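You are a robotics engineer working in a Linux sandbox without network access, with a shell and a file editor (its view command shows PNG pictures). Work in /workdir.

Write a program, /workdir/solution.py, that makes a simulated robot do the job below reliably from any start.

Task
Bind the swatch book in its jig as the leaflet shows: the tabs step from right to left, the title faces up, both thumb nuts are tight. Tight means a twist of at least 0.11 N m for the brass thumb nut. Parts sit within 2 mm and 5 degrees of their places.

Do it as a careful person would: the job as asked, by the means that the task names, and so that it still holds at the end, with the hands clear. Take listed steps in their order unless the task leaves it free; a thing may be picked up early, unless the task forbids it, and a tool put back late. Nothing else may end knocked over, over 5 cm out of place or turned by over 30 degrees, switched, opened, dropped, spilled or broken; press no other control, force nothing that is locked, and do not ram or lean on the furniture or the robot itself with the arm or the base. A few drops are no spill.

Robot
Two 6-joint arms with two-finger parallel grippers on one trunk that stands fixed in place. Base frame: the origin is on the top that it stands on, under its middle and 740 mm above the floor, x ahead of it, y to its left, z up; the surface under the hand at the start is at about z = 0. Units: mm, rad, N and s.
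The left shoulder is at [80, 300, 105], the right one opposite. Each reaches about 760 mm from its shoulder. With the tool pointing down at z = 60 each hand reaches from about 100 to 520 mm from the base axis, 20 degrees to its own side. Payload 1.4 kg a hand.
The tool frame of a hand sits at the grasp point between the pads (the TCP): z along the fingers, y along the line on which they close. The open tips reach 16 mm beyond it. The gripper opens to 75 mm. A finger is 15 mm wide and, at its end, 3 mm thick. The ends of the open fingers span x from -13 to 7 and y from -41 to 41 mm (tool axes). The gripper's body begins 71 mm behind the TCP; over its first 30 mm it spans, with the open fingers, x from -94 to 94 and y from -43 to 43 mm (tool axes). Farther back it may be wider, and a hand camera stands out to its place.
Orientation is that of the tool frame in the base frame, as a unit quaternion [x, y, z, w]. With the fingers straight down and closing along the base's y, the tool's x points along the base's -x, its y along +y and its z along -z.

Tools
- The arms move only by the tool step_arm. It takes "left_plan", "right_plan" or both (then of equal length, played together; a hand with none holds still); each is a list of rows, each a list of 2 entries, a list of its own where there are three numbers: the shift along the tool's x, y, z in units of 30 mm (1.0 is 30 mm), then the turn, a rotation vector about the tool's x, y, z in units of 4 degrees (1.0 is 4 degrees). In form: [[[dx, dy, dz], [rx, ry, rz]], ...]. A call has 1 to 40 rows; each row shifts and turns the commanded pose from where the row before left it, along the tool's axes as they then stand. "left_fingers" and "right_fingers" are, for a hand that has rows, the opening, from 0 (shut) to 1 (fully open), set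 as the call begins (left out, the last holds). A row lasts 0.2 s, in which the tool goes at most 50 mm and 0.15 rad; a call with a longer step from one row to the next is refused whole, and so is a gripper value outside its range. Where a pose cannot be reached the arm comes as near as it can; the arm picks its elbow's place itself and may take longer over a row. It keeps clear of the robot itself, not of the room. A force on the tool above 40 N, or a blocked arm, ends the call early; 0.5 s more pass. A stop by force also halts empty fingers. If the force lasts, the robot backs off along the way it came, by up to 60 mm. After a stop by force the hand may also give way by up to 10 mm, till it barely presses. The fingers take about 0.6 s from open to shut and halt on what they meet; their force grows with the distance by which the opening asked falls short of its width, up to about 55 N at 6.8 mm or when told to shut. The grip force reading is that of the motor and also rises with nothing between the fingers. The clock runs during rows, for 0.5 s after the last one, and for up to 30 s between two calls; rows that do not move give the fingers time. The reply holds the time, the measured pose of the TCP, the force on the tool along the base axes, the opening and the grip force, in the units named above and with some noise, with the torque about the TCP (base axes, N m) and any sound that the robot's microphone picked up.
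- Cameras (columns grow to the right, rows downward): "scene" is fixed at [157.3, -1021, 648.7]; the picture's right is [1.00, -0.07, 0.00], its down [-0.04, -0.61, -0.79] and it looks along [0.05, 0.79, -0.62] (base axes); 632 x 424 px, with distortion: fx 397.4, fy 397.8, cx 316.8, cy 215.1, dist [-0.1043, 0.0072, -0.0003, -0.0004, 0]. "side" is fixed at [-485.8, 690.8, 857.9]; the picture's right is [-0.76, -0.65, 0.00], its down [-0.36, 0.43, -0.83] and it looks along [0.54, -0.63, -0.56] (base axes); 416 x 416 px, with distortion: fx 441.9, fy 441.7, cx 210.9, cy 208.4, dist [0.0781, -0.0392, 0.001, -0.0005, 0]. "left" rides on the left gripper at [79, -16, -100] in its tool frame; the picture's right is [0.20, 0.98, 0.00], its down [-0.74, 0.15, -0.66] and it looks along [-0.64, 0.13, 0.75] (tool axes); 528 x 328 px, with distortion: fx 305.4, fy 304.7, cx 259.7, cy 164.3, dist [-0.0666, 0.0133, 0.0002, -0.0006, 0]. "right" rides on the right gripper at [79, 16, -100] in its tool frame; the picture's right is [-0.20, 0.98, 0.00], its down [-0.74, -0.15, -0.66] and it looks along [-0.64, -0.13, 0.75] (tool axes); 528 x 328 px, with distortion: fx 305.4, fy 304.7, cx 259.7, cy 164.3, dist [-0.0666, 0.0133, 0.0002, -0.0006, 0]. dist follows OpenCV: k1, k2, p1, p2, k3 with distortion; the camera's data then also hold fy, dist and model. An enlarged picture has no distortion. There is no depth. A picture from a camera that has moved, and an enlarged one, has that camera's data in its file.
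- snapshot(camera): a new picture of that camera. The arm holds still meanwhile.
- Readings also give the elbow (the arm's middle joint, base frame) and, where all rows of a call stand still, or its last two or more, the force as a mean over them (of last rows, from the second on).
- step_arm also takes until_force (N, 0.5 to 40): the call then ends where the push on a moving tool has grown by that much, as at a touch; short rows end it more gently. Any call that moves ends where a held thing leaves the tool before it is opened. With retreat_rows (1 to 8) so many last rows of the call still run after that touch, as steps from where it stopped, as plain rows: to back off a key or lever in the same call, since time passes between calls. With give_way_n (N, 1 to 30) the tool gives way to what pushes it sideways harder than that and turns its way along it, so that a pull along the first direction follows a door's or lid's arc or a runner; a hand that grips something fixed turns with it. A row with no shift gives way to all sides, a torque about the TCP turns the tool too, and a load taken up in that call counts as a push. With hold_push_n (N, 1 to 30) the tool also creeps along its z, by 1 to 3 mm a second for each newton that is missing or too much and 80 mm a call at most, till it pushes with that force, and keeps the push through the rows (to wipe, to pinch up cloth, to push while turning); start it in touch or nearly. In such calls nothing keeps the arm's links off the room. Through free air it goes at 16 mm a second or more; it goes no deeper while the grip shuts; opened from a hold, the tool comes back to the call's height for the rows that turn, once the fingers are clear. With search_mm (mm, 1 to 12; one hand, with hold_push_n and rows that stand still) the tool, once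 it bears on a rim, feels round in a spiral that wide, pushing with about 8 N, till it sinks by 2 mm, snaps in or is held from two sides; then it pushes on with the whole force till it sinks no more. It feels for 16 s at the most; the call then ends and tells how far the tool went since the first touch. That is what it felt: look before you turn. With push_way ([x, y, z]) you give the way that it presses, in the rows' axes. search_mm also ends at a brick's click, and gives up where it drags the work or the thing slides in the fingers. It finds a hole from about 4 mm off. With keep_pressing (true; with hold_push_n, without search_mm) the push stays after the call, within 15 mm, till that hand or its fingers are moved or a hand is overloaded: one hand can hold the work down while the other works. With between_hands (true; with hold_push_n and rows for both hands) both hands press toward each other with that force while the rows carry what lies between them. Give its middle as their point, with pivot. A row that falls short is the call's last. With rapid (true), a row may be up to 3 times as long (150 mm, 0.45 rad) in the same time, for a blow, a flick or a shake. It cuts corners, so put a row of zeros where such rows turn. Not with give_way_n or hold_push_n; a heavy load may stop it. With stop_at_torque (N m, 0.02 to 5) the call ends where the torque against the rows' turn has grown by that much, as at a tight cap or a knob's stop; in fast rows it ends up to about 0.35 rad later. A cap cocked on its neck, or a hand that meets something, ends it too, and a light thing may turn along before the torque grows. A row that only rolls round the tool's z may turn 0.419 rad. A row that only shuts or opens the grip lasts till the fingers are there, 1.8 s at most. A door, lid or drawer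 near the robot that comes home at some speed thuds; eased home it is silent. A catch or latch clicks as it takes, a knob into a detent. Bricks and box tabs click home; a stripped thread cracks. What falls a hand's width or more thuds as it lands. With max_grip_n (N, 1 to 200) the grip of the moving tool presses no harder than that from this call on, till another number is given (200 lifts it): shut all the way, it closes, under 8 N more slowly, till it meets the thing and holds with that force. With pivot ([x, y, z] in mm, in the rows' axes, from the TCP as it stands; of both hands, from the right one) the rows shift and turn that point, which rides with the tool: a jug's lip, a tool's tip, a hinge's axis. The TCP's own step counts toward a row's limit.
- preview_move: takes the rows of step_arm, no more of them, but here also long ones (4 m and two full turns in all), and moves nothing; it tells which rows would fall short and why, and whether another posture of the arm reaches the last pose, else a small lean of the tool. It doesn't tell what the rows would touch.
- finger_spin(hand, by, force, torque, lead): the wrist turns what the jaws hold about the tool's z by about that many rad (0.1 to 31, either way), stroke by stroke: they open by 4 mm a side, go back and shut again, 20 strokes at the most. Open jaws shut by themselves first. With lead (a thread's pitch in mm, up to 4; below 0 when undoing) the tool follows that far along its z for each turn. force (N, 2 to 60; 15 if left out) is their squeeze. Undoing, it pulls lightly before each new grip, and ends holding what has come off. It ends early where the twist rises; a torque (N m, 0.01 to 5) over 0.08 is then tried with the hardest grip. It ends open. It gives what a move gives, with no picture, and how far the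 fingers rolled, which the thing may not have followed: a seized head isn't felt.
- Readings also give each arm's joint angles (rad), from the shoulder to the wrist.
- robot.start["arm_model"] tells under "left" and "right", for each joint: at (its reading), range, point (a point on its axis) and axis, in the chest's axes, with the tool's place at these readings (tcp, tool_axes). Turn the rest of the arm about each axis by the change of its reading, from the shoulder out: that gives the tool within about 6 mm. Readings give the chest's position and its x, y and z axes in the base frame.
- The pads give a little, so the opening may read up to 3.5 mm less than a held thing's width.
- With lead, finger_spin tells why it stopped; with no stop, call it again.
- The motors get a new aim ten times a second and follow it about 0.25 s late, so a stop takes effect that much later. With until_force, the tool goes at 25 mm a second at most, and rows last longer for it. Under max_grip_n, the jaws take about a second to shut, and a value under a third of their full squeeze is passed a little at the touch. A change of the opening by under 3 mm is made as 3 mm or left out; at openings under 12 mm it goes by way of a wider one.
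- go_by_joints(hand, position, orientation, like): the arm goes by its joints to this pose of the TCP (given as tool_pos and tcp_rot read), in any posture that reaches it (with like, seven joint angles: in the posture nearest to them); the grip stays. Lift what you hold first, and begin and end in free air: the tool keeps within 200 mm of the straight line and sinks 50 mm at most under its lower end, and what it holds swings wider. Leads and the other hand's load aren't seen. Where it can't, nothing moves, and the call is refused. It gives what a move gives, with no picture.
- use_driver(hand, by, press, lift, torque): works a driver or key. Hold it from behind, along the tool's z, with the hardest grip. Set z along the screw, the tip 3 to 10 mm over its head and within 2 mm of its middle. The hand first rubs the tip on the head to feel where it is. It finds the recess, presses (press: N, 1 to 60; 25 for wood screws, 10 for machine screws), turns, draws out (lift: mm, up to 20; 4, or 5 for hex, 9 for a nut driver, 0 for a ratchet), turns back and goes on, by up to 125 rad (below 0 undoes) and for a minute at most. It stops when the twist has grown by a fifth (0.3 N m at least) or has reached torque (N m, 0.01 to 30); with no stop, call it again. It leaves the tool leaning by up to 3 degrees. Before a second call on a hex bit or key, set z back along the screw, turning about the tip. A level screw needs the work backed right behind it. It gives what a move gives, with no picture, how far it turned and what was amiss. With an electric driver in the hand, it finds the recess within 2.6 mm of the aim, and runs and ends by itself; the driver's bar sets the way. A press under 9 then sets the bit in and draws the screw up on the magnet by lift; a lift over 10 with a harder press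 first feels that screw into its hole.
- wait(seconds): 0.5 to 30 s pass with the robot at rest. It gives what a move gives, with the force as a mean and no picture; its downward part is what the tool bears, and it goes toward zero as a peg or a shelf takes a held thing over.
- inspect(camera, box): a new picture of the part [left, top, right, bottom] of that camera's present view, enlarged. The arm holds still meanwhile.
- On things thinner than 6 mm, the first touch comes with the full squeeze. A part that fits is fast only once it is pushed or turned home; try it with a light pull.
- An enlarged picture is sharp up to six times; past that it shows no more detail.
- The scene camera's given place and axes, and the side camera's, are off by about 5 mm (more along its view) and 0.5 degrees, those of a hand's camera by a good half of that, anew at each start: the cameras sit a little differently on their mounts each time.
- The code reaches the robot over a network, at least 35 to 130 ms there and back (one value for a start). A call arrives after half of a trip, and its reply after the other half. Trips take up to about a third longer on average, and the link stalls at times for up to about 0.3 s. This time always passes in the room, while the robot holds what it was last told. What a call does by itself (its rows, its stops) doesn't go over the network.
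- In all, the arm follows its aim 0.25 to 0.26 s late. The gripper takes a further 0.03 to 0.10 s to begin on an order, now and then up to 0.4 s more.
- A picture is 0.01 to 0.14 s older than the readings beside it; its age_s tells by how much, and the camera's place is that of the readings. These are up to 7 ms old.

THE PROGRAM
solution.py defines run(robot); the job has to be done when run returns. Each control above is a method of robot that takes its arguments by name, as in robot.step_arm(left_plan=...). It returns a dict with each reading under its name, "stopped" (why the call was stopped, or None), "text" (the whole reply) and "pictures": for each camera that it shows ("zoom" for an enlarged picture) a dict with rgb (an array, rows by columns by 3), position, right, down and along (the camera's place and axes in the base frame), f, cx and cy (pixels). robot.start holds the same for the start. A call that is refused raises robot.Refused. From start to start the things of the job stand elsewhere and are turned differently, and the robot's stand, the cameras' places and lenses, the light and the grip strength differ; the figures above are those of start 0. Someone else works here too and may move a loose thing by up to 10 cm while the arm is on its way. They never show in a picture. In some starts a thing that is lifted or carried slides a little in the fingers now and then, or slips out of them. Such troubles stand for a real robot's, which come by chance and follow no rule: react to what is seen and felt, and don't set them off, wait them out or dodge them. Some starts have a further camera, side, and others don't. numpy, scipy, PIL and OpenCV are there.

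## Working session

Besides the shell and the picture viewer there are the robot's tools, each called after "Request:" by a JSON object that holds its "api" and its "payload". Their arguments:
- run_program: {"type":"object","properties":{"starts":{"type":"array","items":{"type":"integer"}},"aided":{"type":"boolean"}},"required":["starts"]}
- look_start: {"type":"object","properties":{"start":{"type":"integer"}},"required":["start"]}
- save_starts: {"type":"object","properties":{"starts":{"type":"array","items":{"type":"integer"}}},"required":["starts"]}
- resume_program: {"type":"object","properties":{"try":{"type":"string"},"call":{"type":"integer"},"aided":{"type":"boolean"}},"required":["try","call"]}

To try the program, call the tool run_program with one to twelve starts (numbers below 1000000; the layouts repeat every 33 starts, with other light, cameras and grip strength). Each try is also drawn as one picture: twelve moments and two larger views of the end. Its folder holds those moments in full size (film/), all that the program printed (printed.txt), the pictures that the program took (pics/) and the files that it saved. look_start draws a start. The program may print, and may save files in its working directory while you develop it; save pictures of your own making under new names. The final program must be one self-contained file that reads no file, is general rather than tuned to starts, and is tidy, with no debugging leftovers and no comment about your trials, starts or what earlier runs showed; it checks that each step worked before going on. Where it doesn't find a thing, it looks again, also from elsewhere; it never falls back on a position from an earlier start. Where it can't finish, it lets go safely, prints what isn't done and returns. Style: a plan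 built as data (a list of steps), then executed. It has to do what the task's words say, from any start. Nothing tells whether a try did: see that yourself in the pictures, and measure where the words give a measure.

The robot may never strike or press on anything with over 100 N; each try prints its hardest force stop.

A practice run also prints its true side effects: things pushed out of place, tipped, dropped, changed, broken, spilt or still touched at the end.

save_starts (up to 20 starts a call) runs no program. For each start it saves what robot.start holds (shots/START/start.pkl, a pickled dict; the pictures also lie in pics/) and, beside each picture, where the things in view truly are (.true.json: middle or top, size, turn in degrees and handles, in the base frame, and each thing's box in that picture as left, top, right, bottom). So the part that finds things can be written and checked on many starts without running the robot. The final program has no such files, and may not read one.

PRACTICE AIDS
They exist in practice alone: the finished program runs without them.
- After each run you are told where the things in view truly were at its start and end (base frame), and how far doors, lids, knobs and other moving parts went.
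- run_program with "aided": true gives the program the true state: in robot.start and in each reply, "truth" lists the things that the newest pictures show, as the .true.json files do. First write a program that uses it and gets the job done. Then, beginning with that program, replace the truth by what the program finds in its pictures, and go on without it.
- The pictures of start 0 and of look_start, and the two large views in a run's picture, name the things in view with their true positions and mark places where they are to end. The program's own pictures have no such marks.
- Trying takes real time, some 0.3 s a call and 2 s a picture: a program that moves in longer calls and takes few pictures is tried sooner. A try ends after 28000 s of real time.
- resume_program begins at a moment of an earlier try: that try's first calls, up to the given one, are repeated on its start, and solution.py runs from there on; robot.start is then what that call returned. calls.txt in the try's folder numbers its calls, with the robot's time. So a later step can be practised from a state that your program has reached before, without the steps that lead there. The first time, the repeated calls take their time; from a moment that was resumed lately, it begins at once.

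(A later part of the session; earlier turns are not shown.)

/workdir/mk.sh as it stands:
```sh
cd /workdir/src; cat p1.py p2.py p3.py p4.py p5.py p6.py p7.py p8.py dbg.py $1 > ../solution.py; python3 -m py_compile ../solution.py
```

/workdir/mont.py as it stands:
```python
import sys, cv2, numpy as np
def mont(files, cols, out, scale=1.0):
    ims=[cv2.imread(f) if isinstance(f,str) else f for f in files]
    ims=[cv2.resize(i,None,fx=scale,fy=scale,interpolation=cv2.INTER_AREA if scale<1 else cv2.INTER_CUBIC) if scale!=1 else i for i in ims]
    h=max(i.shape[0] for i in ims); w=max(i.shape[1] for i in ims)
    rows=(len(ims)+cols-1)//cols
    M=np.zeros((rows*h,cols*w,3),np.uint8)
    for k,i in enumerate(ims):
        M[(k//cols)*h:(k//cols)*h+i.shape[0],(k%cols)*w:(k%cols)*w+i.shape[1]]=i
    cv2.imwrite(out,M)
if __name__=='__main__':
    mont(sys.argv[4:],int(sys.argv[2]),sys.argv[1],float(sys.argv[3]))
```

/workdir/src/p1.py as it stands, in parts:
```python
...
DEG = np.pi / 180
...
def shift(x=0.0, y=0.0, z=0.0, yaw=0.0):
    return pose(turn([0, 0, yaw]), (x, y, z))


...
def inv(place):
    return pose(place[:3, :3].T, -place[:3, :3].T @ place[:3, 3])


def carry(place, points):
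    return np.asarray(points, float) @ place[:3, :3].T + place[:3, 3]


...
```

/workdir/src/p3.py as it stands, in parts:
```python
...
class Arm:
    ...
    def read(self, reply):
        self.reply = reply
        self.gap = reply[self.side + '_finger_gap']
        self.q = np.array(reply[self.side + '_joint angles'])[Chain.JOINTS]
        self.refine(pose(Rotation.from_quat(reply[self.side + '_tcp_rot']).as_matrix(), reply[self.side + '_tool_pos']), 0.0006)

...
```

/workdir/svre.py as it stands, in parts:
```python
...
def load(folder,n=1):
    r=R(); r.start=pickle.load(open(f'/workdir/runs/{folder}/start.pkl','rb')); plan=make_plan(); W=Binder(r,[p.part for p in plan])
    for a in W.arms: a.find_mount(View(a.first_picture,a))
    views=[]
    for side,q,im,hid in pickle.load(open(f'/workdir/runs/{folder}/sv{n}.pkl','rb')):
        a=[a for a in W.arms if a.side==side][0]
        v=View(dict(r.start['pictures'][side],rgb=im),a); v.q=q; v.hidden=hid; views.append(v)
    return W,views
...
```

View /workdir/v/m.png

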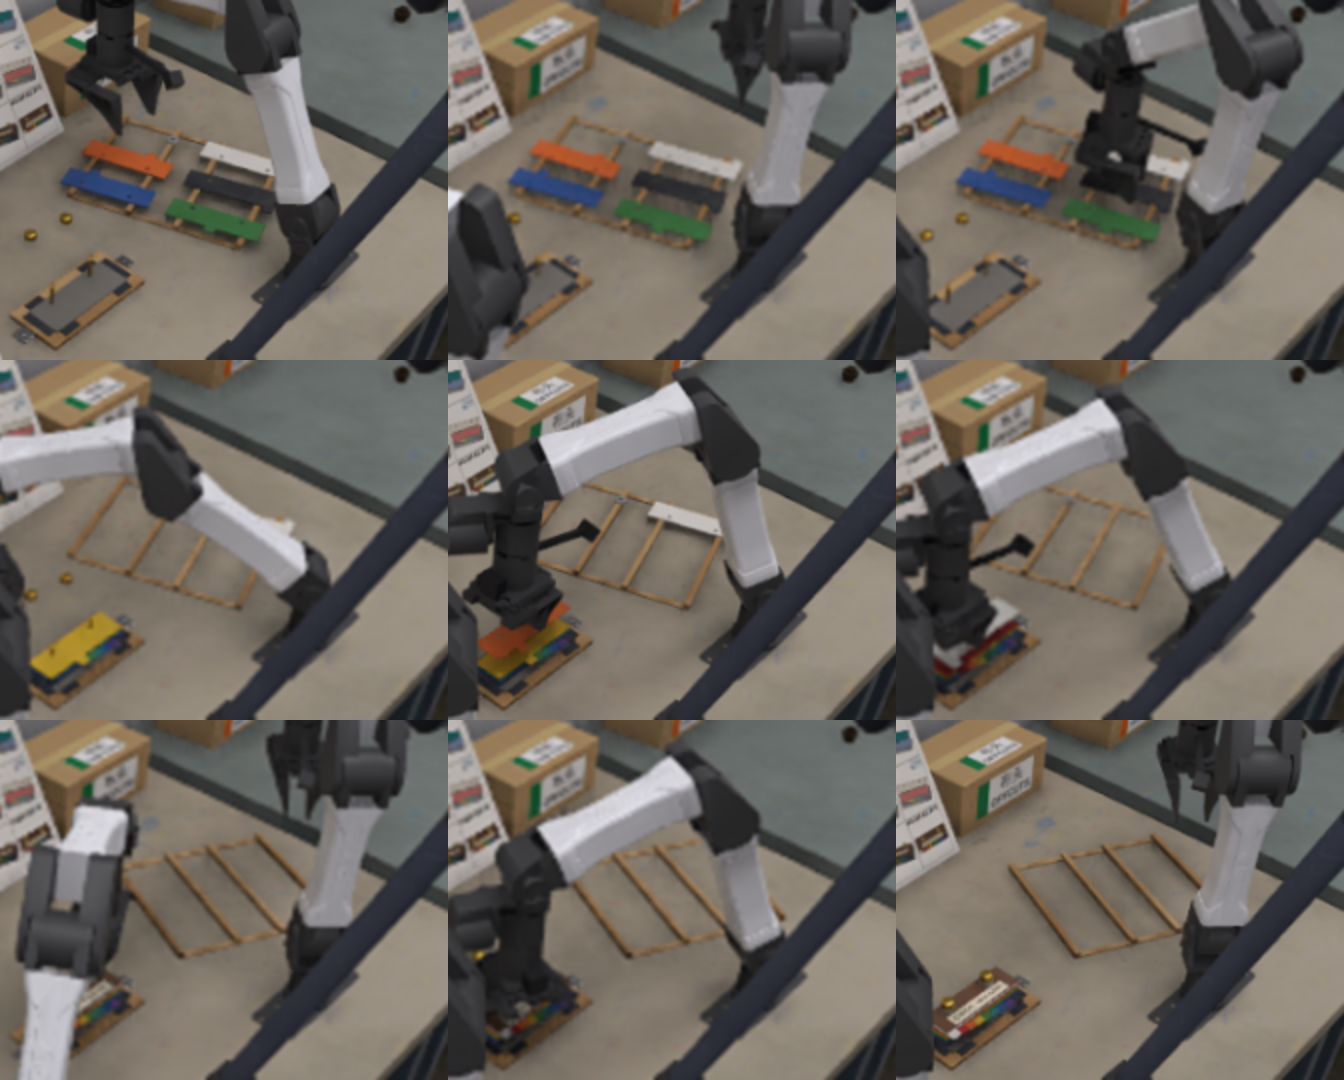

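View /workdir/v/m2.png

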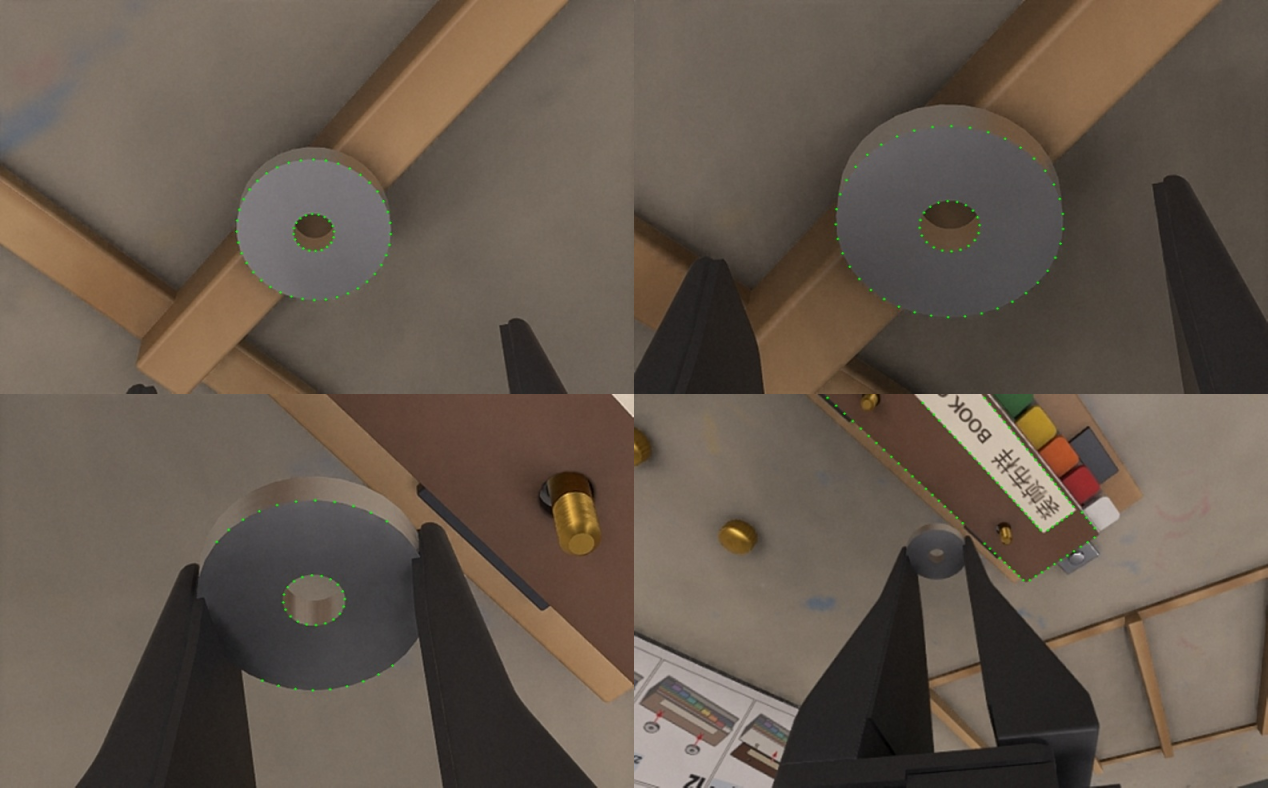

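```bash
cd /workdir && ls shots | head -50 | tr '\n' ' '; ls shots/1; python3 - <<'E'
import json,glob
for f in glob.glob('shots/1/pics/*scene*.true.json')+glob.glob('shots/6/pics/*scene*.true.json'):
    d=json.load(open(f)); d=d if isinstance(d,list) else d.get('things')
    for t in d:
        if 'rest' in t['name'] or 'washer' in t['name']: print(f,t)
E
ls runs/042_start67/pics/6[0-5]*.png | tr '\n' ' '; cat runs/042_start67/pics/623_right.json
```

```text
0 1 10 11 12 13 14 15 16 17 18 19 2 20 21 22 23 24 25 26 27 28 29 3 30 31 32 4 5 6 7 8 9 pics
start.pkl
shots/1/pics/000_scene.true.json {'name': 'silver washer', 'centre': [405.0, -414.0, 14.0], 'size': [22.0, 21.0, 4.0], 'yaw': -71.0, 'tilt': 0, 'foot_top_z': [12.0, 16.0], 'box': [353, 107, 361, 112]}
shots/1/pics/000_scene.true.json {'name': 'slatted rest', 'centre': [340.0, 270.0, 6.0], 'size': [250.0, 290.0, 12.0], 'yaw': -106.0, 'tilt': 0, 'foot_top_z': [0.0, 12.0], 'box': [135, 219, 290, 377]}
shots/1/pics/000_scene.true.json {'name': 'slatted rest', 'centre': [340.0, -345.0, 6.0], 'size': [250.0, 290.0, 12.0], 'yaw': -71.0, 'tilt': 0, 'foot_top_z': [0.0, 12.0], 'box': [301, 94, 416, 181]}
shots/6/pics/000_scene.true.json {'name': 'silver washer', 'centre': [304.0, 0.0, 14.0], 'size': [22.0, 21.0, 4.0], 'yaw': -84.0, 'tilt': 0, 'foot_top_z': [12.0, 16.0], 'box': [248, 270, 257, 279]}
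shots/6/pics/000_scene.true.json {'name': 'silver washer', 'centre': [319.0, -575.0, 14.0], 'size': [22.0, 21.0, 4.0], 'yaw': -97.0, 'tilt': 0, 'foot_top_z': [12.0, 16.0], 'box': [328, 129, 335, 134]}
shots/6/pics/000_scene.true.json {'name': 'slatted rest', 'centre': [290.0, -484.0, 6.0], 'size': [250.0, 290.0, 12.0], 'yaw': -97.0, 'tilt': 0, 'foot_top_z': [0.0, 12.0], 'box': [269, 117, 380, 197]}
shots/6/pics/000_scene.true.json {'name': 'slatted rest', 'centre': [255.0, 81.0, 6.0], 'size': [250.0, 290.0, 12.0], 'yaw': -84.0, 'tilt': 0, 'foot_top_z': [0.0, 12.0], 'box': [200, 252, 331, 383]}
runs/042_start67/pics/602_right.png runs/042_start67/pics/606_right.png runs/042_start67/pics/610_right.png runs/042_start67/pics/615_right.png runs/042_start67/pics/618_left.png runs/042_start67/pics/620_left.png runs/042_start67/pics/622_left.png runs/042_start67/pics/624_left.png runs/042_start67/pics/631_left.png runs/042_start67/pics/633_left.png runs/042_start67/pics/634_zoom.png runs/042_start67/pics/635_zoom.png runs/042_start67/pics/638_zoom.png runs/042_start67/pics/646_left.png runs/042_start67/pics/651_left.png cat: runs/042_start67/pics/623_right.json: No such file or directory
```

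```bash
cd /workdir && ls runs/042_start67/pics/*.png | sed 's/.*\///' | tr '\n' ' '; grep -c . runs/042_start67/calls.txt; grep -n step_arm runs/042_start67/calls.txt | awk -F'[: ]' '{n++; if ($2>=619 && $2<=626) print n, $0}'
```

```text
000_left.png 000_right.png 000_scene.png 000_side.png 006_right.png 009_right.png 012_right.png 014_right.png 017_right.png 019_right.png 022_right.png 025_right.png 027_right.png 032_left.png 034_left.png 037_left.png 039_left.png 042_left.png 045_left.png 047_left.png 052_zoom.png 053_zoom.png 056_zoom.png 058_zoom.png 061_right.png 063_right.png 072_right.png 074_right.png 075_zoom.png 076_zoom.png 079_zoom.png 081_right.png 086_right.png 096_right.png 1002_zoom.png 1006_zoom.png 100_left.png 1011_zoom.png 1014_zoom.png 1021_zoom.png 1026_zoom.png 102_left.png 109_left.png 121_right.png 123_right.png 125_right.png 133_right.png 136_right.png 137_zoom.png 138_zoom.png 140_zoom.png 142_right.png 147_right.png 157_right.png 159_right.png 161_right.png 169_right.png 179_left.png 182_left.png 184_left.png 186_left.png 197_left.png 199_left.png 200_zoom.png 201_zoom.png 203_zoom.png 206_left.png 208_left.png 210_left.png 215_left.png 224_left.png 226_left.png 228_left.png 230_left.png 238_left.png 240_left.png 241_zoom.png 242_zoom.png 245_zoom.png 248_left.png 252_left.png 265_left.png 268_right.png 271_right.png 273_right.png 280_right.png 282_right.png 283_zoom.png 284_zoom.png 287_zoom.png 289_right.png 293_right.png 300_right.png 304_left.png 306_left.png 313_left.png 324_right.png 326_right.png 328_right.png 335_right.png 337_right.png 338_zoom.png 339_zoom.png 341_zoom.png 343_right.png 348_right.png 365_right.png 367_right.png 369_right.png 376_right.png 385_right.png 388_right.png 397_scene.png 403_left.png 406_right.png 408_right.png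 419_right.png 421_right.png 422_zoom.png 423_zoom.png 425_zoom.png 427_right.png 429_right.png 432_right.png 435_right.png 438_right.png 440_right.png 441_zoom.png 442_zoom.png 444_zoom.png 448_right.png 451_right.png 453_right.png 456_right.png 458_right.png 460_right.png 462_right.png 465_right.png 467_right.png 468_zoom.png 469_zoom.png 471_zoom.png 474_right.png 476_right.png 478_right.png 482_right.png 484_right.png 485_zoom.png 486_zoom.png 488_zoom.png 491_right.png 493_right.png 495_scene.png 506_right.png 508_right.png 516_right.png 518_right.png 519_zoom.png 520_zoom.png 523_zoom.png 525_right.png 528_right.png 532_right.png 538_right.png 541_left.png 543_left.png 545_left.png 547_left.png 555_left.png 557_left.png 558_zoom.png 559_zoom.png 561_zoom.png 564_left.png 569_left.png 575_left.png 579_right.png 581_right.png 583_right.png 593_right.png 595_right.png 596_zoom.png 597_zoom.png 599_zoom.png 602_right.png 606_right.png 610_right.png 615_right.png 618_left.png 620_left.png 622_left.png 624_left.png 631_left.png 633_left.png 634_zoom.png 635_zoom.png 638_zoom.png 646_left.png 651_left.png 665_left.png 669_zoom.png 671_zoom.png 678_zoom.png 679_right.png 680_zoom.png 682_zoom.png 683_right.png 685_zoom.png 686_right.png 688_zoom.png 689_right.png 694_zoom.png 695_right.png 698_zoom.png 701_zoom.png 703_zoom.png 705_zoom.png 713_zoom.png 714_left.png 715_zoom.png 718_zoom.png 719_left.png 723_zoom.png 724_left.png 727_zoom.png 728_left.png 731_zoom.png 732_left.png 733_zoom.png 736_zoom.png 737_left.png 739_zoom.png 740_left.png 743_zoom.png 744_left.png 746_zoom.png 747_left.png 752_zoom.png 753_left.png 759_zoom.png 762_zoom.png 764_zoom.png 771_zoom.png 772_right.png 773_zoom.png 775_zoom.png 776_right.png 778_zoom.png 779_right.png 781_zoom.png 782_right.png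 787_zoom.png 788_right.png 791_zoom.png 793_zoom.png 796_zoom.png 803_zoom.png 806_zoom.png 811_zoom.png 814_zoom.png 820_zoom.png 823_zoom.png 829_zoom.png 832_zoom.png 837_zoom.png 840_zoom.png 845_zoom.png 848_zoom.png 854_zoom.png 857_zoom.png 862_zoom.png 865_zoom.png 870_zoom.png 873_zoom.png 878_zoom.png 882_zoom.png 889_zoom.png 894_zoom.png 898_zoom.png 900_zoom.png 902_zoom.png 908_zoom.png 909_right.png 910_zoom.png 912_zoom.png 913_right.png 916_zoom.png 917_right.png 921_zoom.png 922_right.png 925_zoom.png 927_zoom.png 930_zoom.png 937_zoom.png 940_zoom.png 945_zoom.png 948_zoom.png 953_zoom.png 956_zoom.png 961_zoom.png 964_zoom.png 970_zoom.png 973_zoom.png 978_zoom.png 981_zoom.png 986_zoom.png 989_zoom.png 994_zoom.png 997_zoom.png 966
424 619:619 1213.9 s step_arm
425 620:620 1216.2 s step_arm
426 621:621 1220.6 s step_arm
427 625:625 1225.2 s step_arm
```

```bash
cd /workdir && python3 - <<'E'
import pickle,cv2,numpy as np,sys
exec(open('src/p1.py').read())
k=pickle.load(open('runs/042_start67/k131.pkl','rb'))
im=cv2.imdecode(k['png'],-1)[...,:3][...,::-1].copy()
cam_from_room=k['fit'][0]@inv(shift(264,-20,0,-np.pi/2))
im=cv2.resize(im,None,fx=2,fy=2)
for pl,c in ((shift(340,-345,6,-71*DEG),(0,255,0)),):
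    P=[(-125,-145),(125,-145),(125,145),(-125,145)]
    pts=np.vstack([np.linspace((*a,0),(*b,0),60) for a,b in zip(P,P[1:]+P[:1])])
    q=carry(cam_from_room@pl,pts); q=q[q[:,2]>20]
    uv=q[:,:2]/q[:,2:]*k['focal']+k['centre']
    for u in uv: cv2.circle(im,tuple((u*2).astype(int)),2,c,-1)
cv2.imwrite('v/m.png',im)
E
```

```text
(no output)
```

View /workdir/v/m.png

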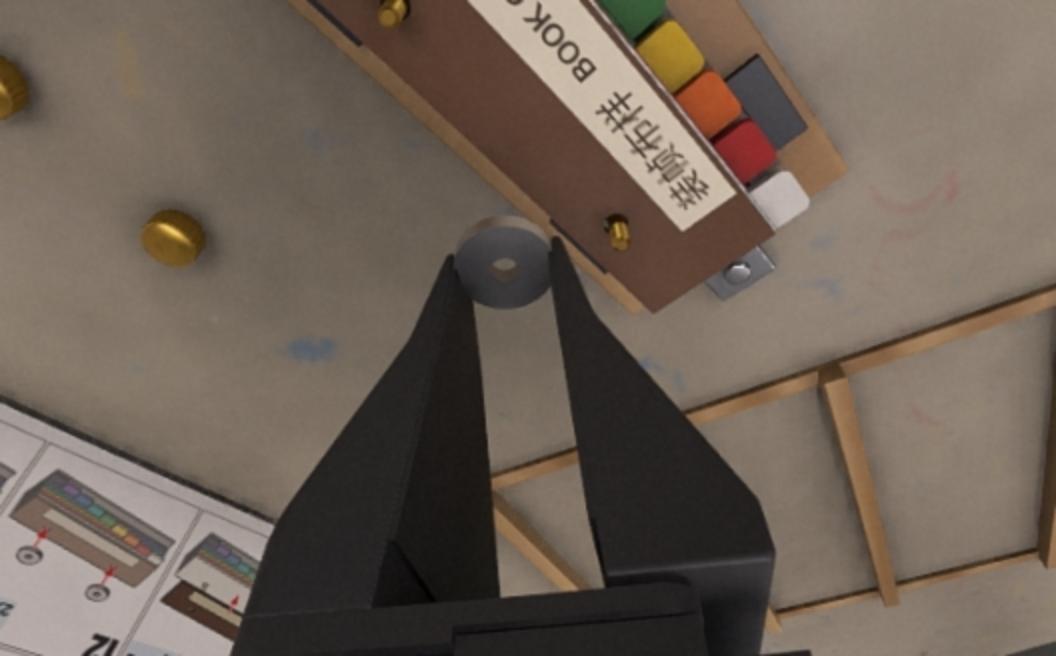

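```bash
cd /workdir && cat > src/e28.py <<'E'
def run(robot):
    for cam in ('scene','right'):
        r=robot.snapshot(camera=cam)
        T=r['truth']; T=T if isinstance(T,list) else sum([v if isinstance(v,list) else v.get('things',[]) for v in T.values()],[])
        print([(t['name'],t['centre'],t['yaw'],t['tilt']) for t in T if 'rest' in t['name'] or 'washer' in t['name']])
E
sh mk.sh e28.py
```

```text
(no output)
```

Request:
{"api": "resume_program", "payload": {"try": "042_start67", "call": 620, "aided": true}}

```text
start 67: the program ran to its end; ended at 1216 s after 2 calls; force stops 0; side effects: swatch washer1 is still touched; picture: runs/043_start67/film.png
truly, at the start (base frame, mm): black swatch board middle [252.0, -369.0, 14.0], turned -159.0 degrees; purple swatch board middle [254.0, 300.0, 14.0], turned 164.0 degrees; blue swatch board middle [399.0, -241.0, 14.0], turned 20.0 degrees; teal swatch board middle [425.0, 240.0, 14.0], turned -15.0 degrees; green swatch board middle [225.0, -287.0, 14.0], turned -161.0 degrees; yellow swatch board middle [277.0, 383.0, 14.0], turned 166.0 degrees; orange swatch board middle [426.0, -322.0, 14.0], turned 17.0 degrees; red swatch board middle [228.0, 206.0, 14.0], turned -18.0 degrees; white swatch board middle [284.0, -461.0, 14.0], turned 18.0 degrees; brown front cover middle [449.0, 329.0, 14.0], turned -18.0 degrees; silver washer middle [355.0, 177.0, 14.0], turned -106.0 degrees; silver washer middle [405.0, -414.0, 14.0], turned -71.0 degrees; brass thumb nut middle [408.0, -68.0, 6.0], turned 165.0 degrees; brass thumb nut middle [397.0, -136.0, 6.0], turned 108.0 degrees; slatted rest middle [340.0, 270.0, 6.0], turned -106.0 degrees; slatted rest middle [340.0,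 -345.0, 6.0], turned -71.0 degrees
truly, at the end (base frame, mm): black swatch board middle [263.0, -21.0, 12.0], turned -90.0 degrees; purple swatch board middle [263.0, -20.0, 15.0], turned -90.0 degrees; blue swatch board middle [263.0, -20.0, 18.0], turned -89.0 degrees; teal swatch board middle [264.0, -21.0, 21.0], turned -90.0 degrees; green swatch board middle [263.0, -21.0, 24.0], turned -90.0 degrees; yellow swatch board middle [264.0, -20.0, 27.0], turned -90.0 degrees; orange swatch board middle [264.0, -20.0, 30.0], turned -89.0 degrees; red swatch board middle [263.0, -21.0, 33.0], turned -90.0 degrees; white swatch board middle [263.0, -20.0, 36.0], turned -90.0 degrees; brown front cover middle [270.0, -21.0, 39.0], turned -90.0 degrees; silver washer middle [355.0, 177.0, 14.0], turned -106.0 degrees; silver washer middle [403.0, -412.0, 39.0], turned -57.0 degrees; brass thumb nut middle [408.0, -68.0, 6.0], turned 165.0 degrees; brass thumb nut middle [397.0, -136.0, 6.0], turned 108.0 degrees; slatted rest middle [298.0, -412.0, 6.0], turned -25.0 degrees; cloth offcut carton middle [675.0, -460.0, 55.0], turned -88.0 degrees
[('silver washer', [355.0, 177.0, 14.0], -106.0, 0), ('silver washer', [403.0, -412.0, 39.0], -57.0, 1), ('slatted rest', [298.0, -412.0, 6.0], -25.0, 0)]
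[('silver washer', [355.0, 177.0, 14.0], -106.0, 0), ('silver washer', [403.0, -412.0, 39.0], -57.0, 1), ('slatted rest', [298.0, -412.0, 6.0], -25.0, 0)]
```

```bash
cd /workdir && n=$(grep -n 'CK second washer' runs/042_start73/log.txt | head -1 | cut -d: -f1); sed -n "$n,+130p" runs/042_start73/log.txt | cut -c1-190; cat runs/042_start73/printed.txt
```

```text
130 CK second washer call 568 t 1143.2
130 route second washer [335.11  -4.68  11.96   0.     0.01   0.26] right x0 yaw0 tilt-0 roll0 None t 1143.2
130   track second washer [ 4.79 -1.81  2.18  0.12 -0.14 -0.14] 1.00 60 s2 sd [3.96 3.94 3.68] [0.27 0.17 0.61] 2 True
131   track second washer [-0.14 -0.34 -0.1  -0.02  0.04  0.31] 1.00 60 s0 sd [0.9  0.89 1.02] [0.24 0.15 0.43] 1 True
132   track second washer [ 0.03 -0.03  0.05  0.03 -0.01 -1.76] 1.00 60 s0 sd [0.53 0.5  0.64] [0.24 0.18 0.45] 1 True
133      sink 4.15 [-1.11 -0.03  6.35] 2.2 [-1.0, -1.7, 1.6]
133      sink 2.54 [-0.86 -0.1   2.58] 2.25 [-0.5, -1.4, 0.8]
133      sink 0.08 [0.95 2.29 1.93] 4.09 [1.3, 1.0, 2.3]
133      sink 0.0 [-1.48 -0.31 -3.18] 0.91 [-2.0, -2.1, 1.8]
133   down [1.25 0.86 2.48] [-2.0, -2.1, 1.8] [337.87  -6.37  12.  ]
133   gap 20.2
133   lookout [ 0 16] [15.96 21.51] 2.53
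133   hold [ 0.65 -0.07  0.02 -0.08  0.34 -0.  ] 1.00 40 20.2
133   track top of the stack [ 2.82 -0.3  -1.94 -0.67 -0.32  0.14] 0.96 145 s6 sd [2.33 2.92 1.43] [0.09 0.19 0.17] 2 True
134   track posts [ 0.16  0.31  0.1   0.02 -0.01  0.1 ] 1.00 32 s0 sd [0.71 0.81 0.36] [0.23 0.47 0.34] 1 True
135   settle [-3.14 -0.98] 52.14
135   settle [0.44 0.11] 52.21
135   hold [ 0.03 -0.01  0.07 -0.2  -0.13  0.  ] 1.00 40 20.2
135   track top of the stack [-1.08 -0.75  0.03 -0.17 -0.21  0.25] 0.98 136 s9 sd [0.62 0.9  0.58] [0.08 0.16 0.15] 1 True
136   seen [ 0.76 -0.48] 52.08
136   settle [-0.18  1.34] 54.13
136   settle [1.32 1.22] 54.72
136   settle [0.51 0.09] 54.82
136   hold [ 0.1  -0.03  0.11 -0.09 -0.19  0.  ] 1.00 40 20.2
136   track top of the stack [ 0.18  0.17 -0.11 -0.03 -0.14  0.04] 0.96 135 s3 sd [0.38 0.55 0.35] [0.08 0.14 0.13] 1 True
137   seen [0.45 0.33] 54.68
137      sink 4.18 [-1.17  0.19  5.93] 1.74 [3.5, -1.0, 2.7]
137      sink 2.37 [-0.91 -0.01  2.87] 2.24 [1.0, -1.3, 3.5]
137      sink 0.37 [-0.78 -0.07  2.05] 3.92 [-0.2, -0.9, 3.0]
137      sink 0.0 [-0.41 -0.16  0.45] 4.37 [-0.1, -0.5, 1.8]
137   hold [ 0.03 -0.    0.01  0.06 -0.09 -0.  ] 1.00 40 20.2
137   track top of the stack [ 0.06  0.54 -0.29  0.02 -0.09  0.07] 0.99 132 s4 sd [0.43 0.62 0.4 ] [0.07 0.13 0.12] 1 True
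138   on posts [-0.02  0.21] 45.19 0.19 [-0.1, -0.5, 1.8]
138   rel [-0.02  0.21] -0.01 [-0.1, -0.5, 1.8]
138   track second washer [ 0.37  0.23  1.66  0.22 -0.06 -0.01] 0.93 56 s2 sd [1.9  2.   1.16] [0.06 0.3  0.51] 1 True
139   seated [ 0.28 -0.    1.24  0.14 -0.04 -0.  ]
139 CK first nut call 602 t 1193.6
139 route first nut [ 442.74 -264.05   -0.12   -0.03    0.      6.14] right x0 yaw0 tilt-0 roll0 None t 1193.6
139   track first nut [ 1.44 -4.74 -2.36 -0.   -0.01 -9.15] 1.00 84 s3 sd [5.9  4.66 3.57] [0.24 0.06 0.47] 1 True
140   track first nut [-0.59  1.91  0.68  0.03 -0.24  1.46] 1.00 84 s5 sd [0.96 0.89 0.93] [0.19 0.05 0.29] 1 True
141   track first nut [-0.41  0.53 -0.1   0.    0.    0.31] 0.98 82 s2 sd [0.49 0.47 0.53] [0.16 0.05 0.25] 1 True
142   track first nut [-0.15 -0.02  0.07  0.01 -0.04  0.08] 1.00 84 s0 sd [0.47 0.46 0.49] [0.16 0.05 0.24] 1 True
143      sink 3.49 [-1.88 -0.38  1.77] 0 [0.8, -0.2, 2.7]
143      sink 0.0 [-2.49  0.51 -0.74] 0 [-1.1, -1.1, 2.3]
143   down [ 2.44  0.72 -2.76] [-1.1, -1.1, 2.3] [ 442.66 -267.38   -0.01]
143   gap 18.9
143   lookout [ 0 16] [16.74 20.23] 2.61
143   hold [-0.1   0.02 -0.49  0.02  0.57 -0.  ] 1.00 43 18.9
143   track top of the stack [-8.07 -1.47  0.29 -0.17  0.74  0.36] 0.88 91 s15 sd [2.28 2.56 1.1 ] [0.17 0.25 0.33] 3 True
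144   track posts [-2.27 -1.06 -0.07  0.02 -0.05  1.39] 0.34 11 s17 sd [0.74 0.81 0.45] [0.27 0.52 0.44] 1 False
145 TROUBLE first nut 0 the posts are not clear to see
145 CK trouble call 619 t 1217.8
145 CK first nut call 621 t 1222.4
145 route first nut [ 442.48 -270.87   -0.01   -0.01   -0.     -0.82] right x3 yaw0 tilt-1 roll0 None t 1222.4
145   lookout [ 0 16] [16.56 19.99] 2.68
145   hold [-0.11  0.05 -0.14 -0.03  0.45 -0.  ] 1.00 43 18.9
145   track top of the stack [-2.98 -0.6  -0.22 -0.2   0.2   0.08] 0.84 89 s6 sd [1.41 1.49 0.48] [0.18 0.24 0.34] 3 True
146   track posts [-1.79 -1.08 -0.1   0.02 -0.04  1.26] 0.34 11 s12 sd [0.74 0.8  0.41] [0.26 0.51 0.4 ] 1 False
147 TROUBLE first nut 1 the posts are not clear to see
147 CK trouble call 626 t 1225.0
147      sink 20.72 [ 1.54 -1.57 22.75] 2.03 [0.7, -0.2, 2.1]
147      sink 16.75 [-0.42 -1.09 17.18] 2.46 [-0.3, 0.1, 2.7]
147      sink 11.18 [ 0.25 -1.11 11.65] 2.93 [0.7, 0.5, 1.7]
147      sink 5.65 [ 0.56 -1.17 10.72] 8.0 [2.5, -0.2, 7.1]
147   set [-0.74 -1.08  1.27] [2.5, -0.2, 7.1]
147 CK first nut call 635 t 1244.7
147 route first nut [ 392.66 -348.98    0.      0.      0.    171.2 ] right x0 yaw0 tilt-0 roll0 None t 1244.7
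147   track first nut [-0.05  0.62 -0.7   0.01  0.02  0.62] 0.98 82 s0 sd [4.93 4.93 3.34] [0.21 0.07 0.4 ] 1 True
148   track first nut [ 0.6  -0.94  0.32  0.06  0.05 -0.23] 0.99 83 s2 sd [0.88 0.76 0.81] [0.18 0.06 0.28] 1 True
149   track first nut [-0.01  0.05  0.01  0.02  0.04  0.07] 1.00 84 s0 sd [0.5  0.42 0.48] [0.16 0.06 0.24] 1 True
150      sink 2.94 [1.18 0.04 4.87] 1.93 [-0.1, -0.9, 3.0]
150      sink 1.95 [-0.75  0.32  1.88] 1.87 [-0.2, -0.9, 2.4]
150      sink 0.0 [-0.72  0.39 -0.32] 1.54 [0.2, 0.1, 2.7]
150   down [ 0.76  0.28 -3.18] [0.2, 0.1, 2.7] [ 392.37 -349.05   -0.  ]
150   gap 18.9
150   lookout [ 0 16] [16.71 20.13] 2.61
150   hold [-0.55  0.06 -0.54 -0.01 -0.03 -0.  ] 1.00 42 18.6
150   track top of the stack [ 6.45  0.22  1.38 -0.3  -0.34 -0.04] 0.93 80 s10 sd [2.29 2.54 1.18] [0.11 0.26 0.28] 2 True
151   track posts [-0.2   0.01  0.11 -0.01  0.05  0.07] 1.00 32 s0 sd [0.74 0.81 0.41] [0.23 0.5  0.39] 1 True
152   settle [-2.3  -2.48] 49.83
152   hold [ 0.   -0.11  0.14  0.31  1.28  0.  ] 0.98 42 18.6
152   track top of the stack [-0.49 -0.26 -0.47  0.14  0.04 -0.04] 0.98 126 s2 sd [0.77 0.9  0.63] [0.07 0.18 0.13] 1 True
153   seen [-2.06 -2.54] 50.15
153      sink 2.26 [-0.23 -0.24  5.53] 3.27 [4.8, 0.6, 7.2]
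153      sink 2.21 [-0.35 -0.31  5.4 ] 6.46 [5.5, 0.8, 10.0]
153   hold [-0.13  0.07 -0.16  0.1   0.54 -0.  ] 1.00 42 18.6
153   track top of the stack [ 0.02 -0.04 -0.29  0.04 -0.01  0.  ] 0.97 126 s1 sd [0.42 0.52 0.34] [0.07 0.15 0.12] 1 True
154   on posts [-1.91 -2.55] 49.78 0.47 [5.5, 0.8, 10.0]
154   hold [ 0.12  0.08  0.12 -0.06 -0.61 -0.  ] 0.98 41 18.6
154   track top of the stack [ 1.24 -1.56  1.33 -0.23 -0.11 -0.02] 0.98 129 s1 sd [3.07 3.43 3.42] [0.07 0.19 0.14] 1 True
155   pulled -1.03 [-1.4, -1.8, -3.7]
155   track first nut [ 3.44 -6.45 -0.12 -0.16 -0.01  0.4 ] 0.37 31 s14 sd [1.9  1.96 1.16] [0.18 0.4  0.72] 2 False
156   track first nut [10.26 -9.54 -2.67 -0.88 -0.42  0.22] 0.69 48 s18 sd [3.15 3.3  2.65] [0.1  0.31 0.62] 3 False
157 TROUBLE first nut 2 the first nut does not show on the posts
157 CK trouble call 668 t 1286.7
157 CK first nut call 670 t 1289.8
157 round first nut [ 268.83 -185.     13.38] 0.8 67 [ 270.   -185.34   54.25]
157 route first nut [ 266.73 -188.15   40.76    7.9     8.83   13.44] right x0 yaw0 tilt-0 roll0 None t 1303.8
157   track first nut [  3.65  -2.93 -16.45   1.39   0.71  -2.4 ] 0.74 62 s19 sd [3.74 4.23 4.12] [0.38 0.16 0.54] 4 False
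158 round first nut [ 270.8  -188.59   23.48] 0.83 70 [ 269.43 -188.43   24.55]
158 TROUBLE first nut 3 the first nut is not where it was
158 CK trouble call 680 t 1310.1
158 CK first nut call 682 t 1315.3
158 route first nut [ 267.48 -189.88   19.05    6.38   -4.06    3.65] right x0 yaw0 tilt-0 roll0 None t 1315.3
158   track first nut [-1.74  0.95  1.3   0.83 -1.67 -4.14] 0.89 75 s3 sd [2.18 2.16 3.23] [0.2  0.1  1.05] 4 True
159   track first nut [ 3.65  1.77 -0.05  0.44  2.98 -0.41] 0.86 72 s13 sd [1.24 1.09 1.27] [0.24 0.09 0.34] 3 True
160   track first nut [-0.18 -0.11 -0.24  0.37  0.78  0.7 ] 0.82 69 s1 sd [0.6  0.48 0.53] [0.21 0.08 0.3 ] 3 True
161   track first nut [-0.05  0.11  0.04  0.26  0.69  0.34] 0.81 68 s1 sd [0.48 0.39 0.42] [0.2  0.07 0.26] 3 True
162      sink 2.57 [0.46 0.63 2.44] 0 [1.2, -1.0, 2.0]
162      sink 0.0 [0.5  0.79 1.98] 1.98 [0.0, -1.4, 4.4]
162      sink 0.0 [0.54 0.79 1.93] 3.91 [-0.1, -1.0, 5.5]
162      sink 0.0 [0.34 0.93 1.8 ] 5.71 [0.7, -0.8, 6.8]
162   down [-0.75  0.65 -5.3 ] [0.7, -0.8, 6.8] [ 268.3  -185.63   18.62]
162   gap 19.8
162   lookout [ 0 16] [16.18 19.51] 3.09
162   hold [ 0.78  2.55 -0.62 -3.99  2.02  2.04] 0.87 53 19.8
163   track top of the stack [ 1.55 15.38 -0.35  1.21  0.24  0.72] 0.53 59 s13 sd [4.59 4.49 3.12] [0.2  0.43 0.47] 3 False
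164   hold [ 0.04 -0.06  0.05 -0.11  0.22  0.12] 0.84 51 19.8
165   track top of the stack [ 3.23 -8.89  4.27 -0.61 -0.45 -0.32] 0.91 52 s3 sd [6.32 6.57 4.83] [0.49 0.76 1.21] 3 True
166   track posts [ 2.54 -1.17 -1.    0.11  0.54  0.3 ] 0.88 28 s19 sd [0.86 1.05 1.29] [0.46 0.88 1.2 ] 1 True
167   settle [0.54 0.15] 50.93
167   hold [ 0.09 -0.02  0.08 -0.13 -0.75  0.07] 0.87 53 19.8
167   track top of the stack [-3.7  -1.78 -2.99  0.7   0.04  0.29] 0.64 78 s41 sd [0.92 0.98 1.29] [0.14 0.42 0.35] 2 False
168   seen [0.64 0.49] 50.73
168   settle [-0.51 -0.26] 50.27
168   hold [ 0.01 -0.03 -0.01 -0.09  0.05  0.14] 0.89 54 19.8
168   track top of the stack [ 1.25 -2.61 -2.69 -0.41  0.35  0.43] 0.69 83 s21 sd [0.94 1.   1.28] [0.13 0.38 0.28] 2 False
169   seen [-0.28 -0.16] 50.53
169      sink 2.41 [0.16 0.11 3.1 ] 0.68 [3.1, 1.7, 1.5]
169      sink 0.6 [-0.19  0.29  0.68] 0.77 [3.4, 1.1, 1.6]
169      sink 0.0 [-0.23  0.13  0.53] 1.3 [1.8, -0.1, 1.2]
first nut, attempt 1: the posts are not clear to see
first nut, attempt 2: the posts are not clear to see
first nut, attempt 3: the first nut does not show on the posts
first nut, attempt 4: the first nut is not where it was
first nut, attempt 5: the first nut does not show on the posts
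first nut, attempt 6: the posts are not clear to see
first nut, attempt 7: the posts are not clear to see
first nut, attempt 8: the posts are not clear to see
first nut, attempt 9: the posts are not clear to see
first nut, attempt 10: the posts are not clear to see
Not done: first nut, second nut
```

```bash
cd /workdir && python3 mont.py v/m.png 3 0.62 runs/042_start73/d138* runs/042_start73/d143* runs/042_start73/d144* runs/042_start73/d145* runs/042_start73/d150* runs/042_start73/d151* runs/042_start73/d152* runs/042_start73/d154* runs/042_start73/d155* runs/042_start73/d156* runs/042_start73/d159* runs/042_start73/d163*
```

```text
(no output)
```

View /workdir/v/m.png

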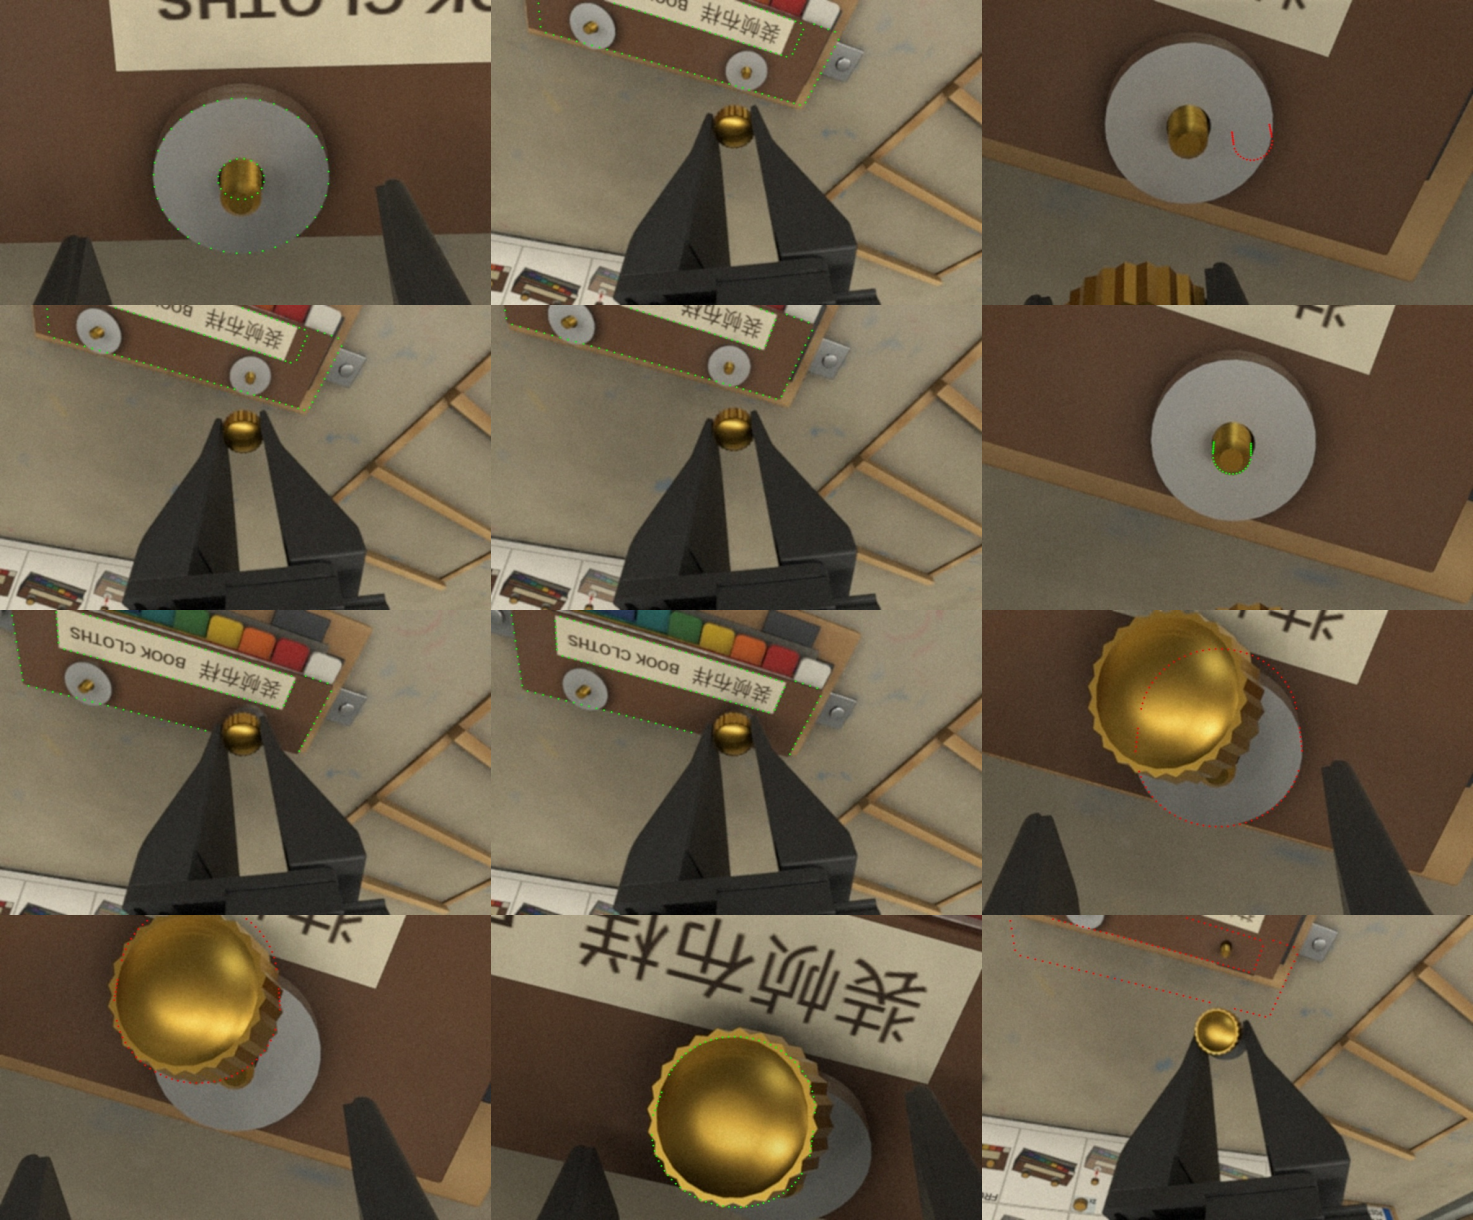

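```bash
cd /workdir && grep -l 'finger_spin\|max_grip' src/e*.py runs/*/solution.py; grep -n 'finger_spin\|max_grip' src/e*.py | cut -c1-220; n=$(grep -n 'sweep' runs/042_start69/log.txt | head -1 | cut -d: -f1); sed -n "$((n-28)),+60p" runs/042_start69/log.txt | cut -c1-230
```

```text
src/e10.py
src/e11.py
src/e7.py
runs/011_start8/solution.py
runs/014_start0/solution.py
runs/016_start0/solution.py
runs/017_start0/solution.py
runs/025_start0/solution.py
runs/027_start0/solution.py
runs/028_start0/solution.py
runs/029_start0/solution.py
src/e10.py:27:        r=robot.finger_spin(hand=A.side,by=[3,25,25][k],force=20,torque=0.15,lead=0.8); A.read(r); dbg(r['stopped'],r['text'].split('left_tool')[0],r['fingers rolled'],W.held[:3,3],A.gap)
src/e11.py:28:        r=robot.finger_spin(hand=A.side,by=[3,25,25][k],force=20,torque=0.15,lead=0.8); A.read(r); dbg(r['stopped'],r['text'].split('left_tool')[0],r['fingers rolled'],W.held[:3,3],A.gap)
src/e7.py:65:        r=robot.finger_spin(hand='right',by=[6,25,25][k],force=20,torque=0.15,lead=0.8); A.read(r); print(r['text'].split('left_tool')[0],[x for x in r if 'left' not in x and 'right' not in x],A.tool[:3,3]-t
163   hold [-0.07 -0.03 -0.08  0.01 -0.01 -0.  ] 1.00 39 18.3
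163   track top of the stack [-0.96  1.31 -0.3  -0.01  0.1   0.3 ] 0.98 131 s10 sd [0.62 0.65 0.62] [0.15 0.18 0.2 ] 1 True
164   seen [-1.12 -0.63] 53.32
164   settle [-0.92  0.51] 53.02
164   settle [-1.83  0.48] 52.05
164   settle [-0.52 -0.83] 54.92
164   hold [-0.09 -0.01 -0.08 -0.03  0.05  0.  ] 0.97 38 18.3
164   track top of the stack [-0.25  0.43  0.01 -0.02  0.03  0.13] 0.98 131 s2 sd [0.48 0.52 0.49] [0.14 0.16 0.18] 1 True
165   seen [-0.5  -1.03] 54.78
165   settle [-0.55 -0.98] 55.16
165   hold [ 0.01  0.    0.   -0.02 -0.19  0.  ] 0.97 38 18.3
165   track top of the stack [-0.16  0.31  0.02 -0.    0.02  0.07] 0.99 132 s1 sd [0.44 0.46 0.44] [0.13 0.15 0.17] 1 True
166   seen [-0.46 -1.03] 55.13
166   settle [-2.07  2.67] 50.91
166   settle [-0.08  0.41] 53.52
166   hold [-0.    0.02  0.   -0.18  0.32  0.  ] 0.97 38 18.3
166   track top of the stack [ 0.09  0.16  0.07 -0.01 -0.01  0.05] 0.99 132 s1 sd [0.43 0.46 0.43] [0.13 0.14 0.17] 1 True
167   seen [-0.14  0.17] 53.54
167      sink 3.61 [ 1.79 -2.17  8.01] 4.39 [0.5, -1.1, 1.9]
167      sink 3.2 [ 1.05 -1.2   6.33] 7.52 [1.2, -3.1, 7.2]
167   hold [-0.11  0.   -0.09 -0.22  0.48 -0.  ] 0.95 37 18.3
167   track top of the stack [-0.17  0.13 -0.24 -0.03  0.03  0.06] 0.98 131 s1 sd [0.49 0.52 0.49] [0.12 0.14 0.16] 1 True
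168   on posts [ 1.18 -1.32] 50.5 1.27 [1.2, -3.1, 7.2]
168   hold [ 0.83 -0.15 -0.41  0.04  1.5  -0.  ] 1.00 42 18.3
168   track top of the stack [-4.97 -1.36  5.58 -0.11  0.62 -0.1 ] 0.98 130 s7 sd [3.45 3.57 4.07] [0.2  0.25 0.25] 1 True
169   pulled 3.04 [-1.7, 1.1, -4.4]
169   track first nut [ 2.77  3.64 -1.69  0.06 -0.21  0.04] 0.98 82 s8 sd [1.91 1.94 1.26] [0.17 0.2  0.31] 1 True
170   seated [ 2.01  2.52 -1.17 -0.02 -0.1   0.1 ]
170 sweep x0 yaw0 tilt-0 roll0 -1.85 1.85
170   nut [-1.19 -0.99 -1.05 -0.2  -0.18  0.01] 0.98 82
171   nut [ 0.34  0.43 -0.19  0.   -0.32 -0.09] 0.99 83
172   line [ 2.95 -2.01  2.14] [-0.33  0.62 -1.48  1.56  1.63 -0.75] z 46.52 sag [-0.02 -0.66 -1.28  0.36 -0.12  0.06] fr [-0.36  1.53  0.82  1.4   1.75  0.9 ]
172   line [ 1.58 -0.86  0.99] [-0.16  0.48 -1.23  1.46  1.82 -0.78] z 46.52 sag [ 0.09 -0.85 -0.84  0.21 -0.03  0.09] fr [-0.33  1.47  0.69  1.35  1.78  0.89]
172   line [ 1.18 -1.61  1.11] [-0.46  0.31 -0.65  1.28  1.53 -1.47] z 46.52 sag [-0.02 -1.01 -0.4   0.07 -0.14 -0.25] fr [-0.36  1.42  0.56  1.31  1.75  0.99]
172   stroke False [ 8.09 -0.17  2.79  1.85] [ 0.7  -2.54  1.7  -1.08  0.12 -1.39] [3.4, -4.3, 1.5] [0.01, 0.02, 0.07] 18.9 54.3 t 1401.1
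172   nut [ 0.23  5.8  -0.71 -0.46  0.52 -0.05] 0.49 41
173   nut [-0.36  7.19  0.89 -0.14  0.09 -0.02] 0.94 79
174   nut [-2.33  1.98 -0.7  -0.19 -0.98  0.01] 0.98 82
175   line [-0.75  1.23  0.66] [-0.28  1.15 -1.68  1.48  1.58 -1.45] z 46.7 sag [ 0.03 -0.64 -0.76  0.12 -0.15 -0.35] fr [-0.35  1.53  0.67  1.33  1.74  1.02]
175   stroke False [ 8.49 -0.54  2.72  1.85] [ 1.07 -2.43  1.74 -0.98  0.72 -1.84] [3.8, -3.6, 2.0] [-0.11, 0.04, 0.03] 18.6 54.0 t 1425.8
175   nut [-2.21  2.15 -0.04 -0.01 -0.17 -0.  ] 0.17 14
176   nut [-2.25  2.17 -0.04 -0.   -0.17 -0.  ] 0.15 13
177 TROUBLE first nut 0 the first nut does not show on its post
177 CK trouble call 747 t 1427.8
177 CK first nut call 749 t 1432.5
177   track first nut [-0.05 -0.32  0.35  0.04 -0.07 -0.02] 0.12 10 s0 sd [2.53 2.6  2.2 ] [1.11 1.4  1.56] 2 False
178   track first nut [-7.79 -5.64 -1.53 -0.47  0.58  0.02] 0.13 11 s7 sd [3.7  3.79 3.46] [1.45 2.07 2.53] 3 False
179 TROUBLE first nut 1 the first nut does not show on the posts
179 CK trouble call 754 t 1437.5
179 CK first nut call 756 t 1440.9
179 round first nut [328.21  24.87  17.02] 0.98 82 [319.66  28.32  42.43]
179 round first nut [327.41  18.98  24.92] 0.99 83 [323.32  23.83  49.58]
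179 round first nut [384.01  -8.71  -4.2 ] 0.99 83 [382.26 -10.26   0.61]
179 round second nut [666.73 -17.86 -15.35] 0.79 66 [670.73 -23.55 -24.73]
179 SURVEY [('jig', [269, -13, 0, -90]), ('black ', [272, -15, 11, -90]), ('purple', [273, -14, 14, -90]), ('blue b', [273, -12, 17, -89]), ('teal b', [273, -12, 22, -89]), ('green ', [273, -15, 24, -90]), ('yellow', [274, -14, 27
179 route first nut [381.48  -8.42  -0.01  -0.    -0.    -4.81] right x0 yaw0 tilt-0 roll0 None t 1566.6
179   track first nut [-0.46 -1.75 -0.14 -0.06 -0.09  1.05] 1.00 84 s0 sd [3.76 4.16 4.79] [0.2  0.13 0.42] 1 True
180   track first nut [-2.3   2.02 -0.02 -0.3  -0.06 -1.01] 1.00 84 s8 sd [1.05 1.04 1.06] [0.19 0.15 0.29] 1 True
181   track first nut [-0.7   0.76 -0.1   0.06 -0.03 -0.31] 0.99 83 s4 sd [0.54 0.53 0.59] [0.17 0.13 0.26] 1 True
182   track first nut [-0.46  0.32  0.03 -0.02  0.01 -0.39] 0.99 83 s1 sd [0.49 0.48 0.53] [0.16 0.13 0.23] 1 True
183   down [ 1.93 -4.56 -2.5 ] [5.5, 2.2, 3.1] [379.26  -8.     0.  ]
```

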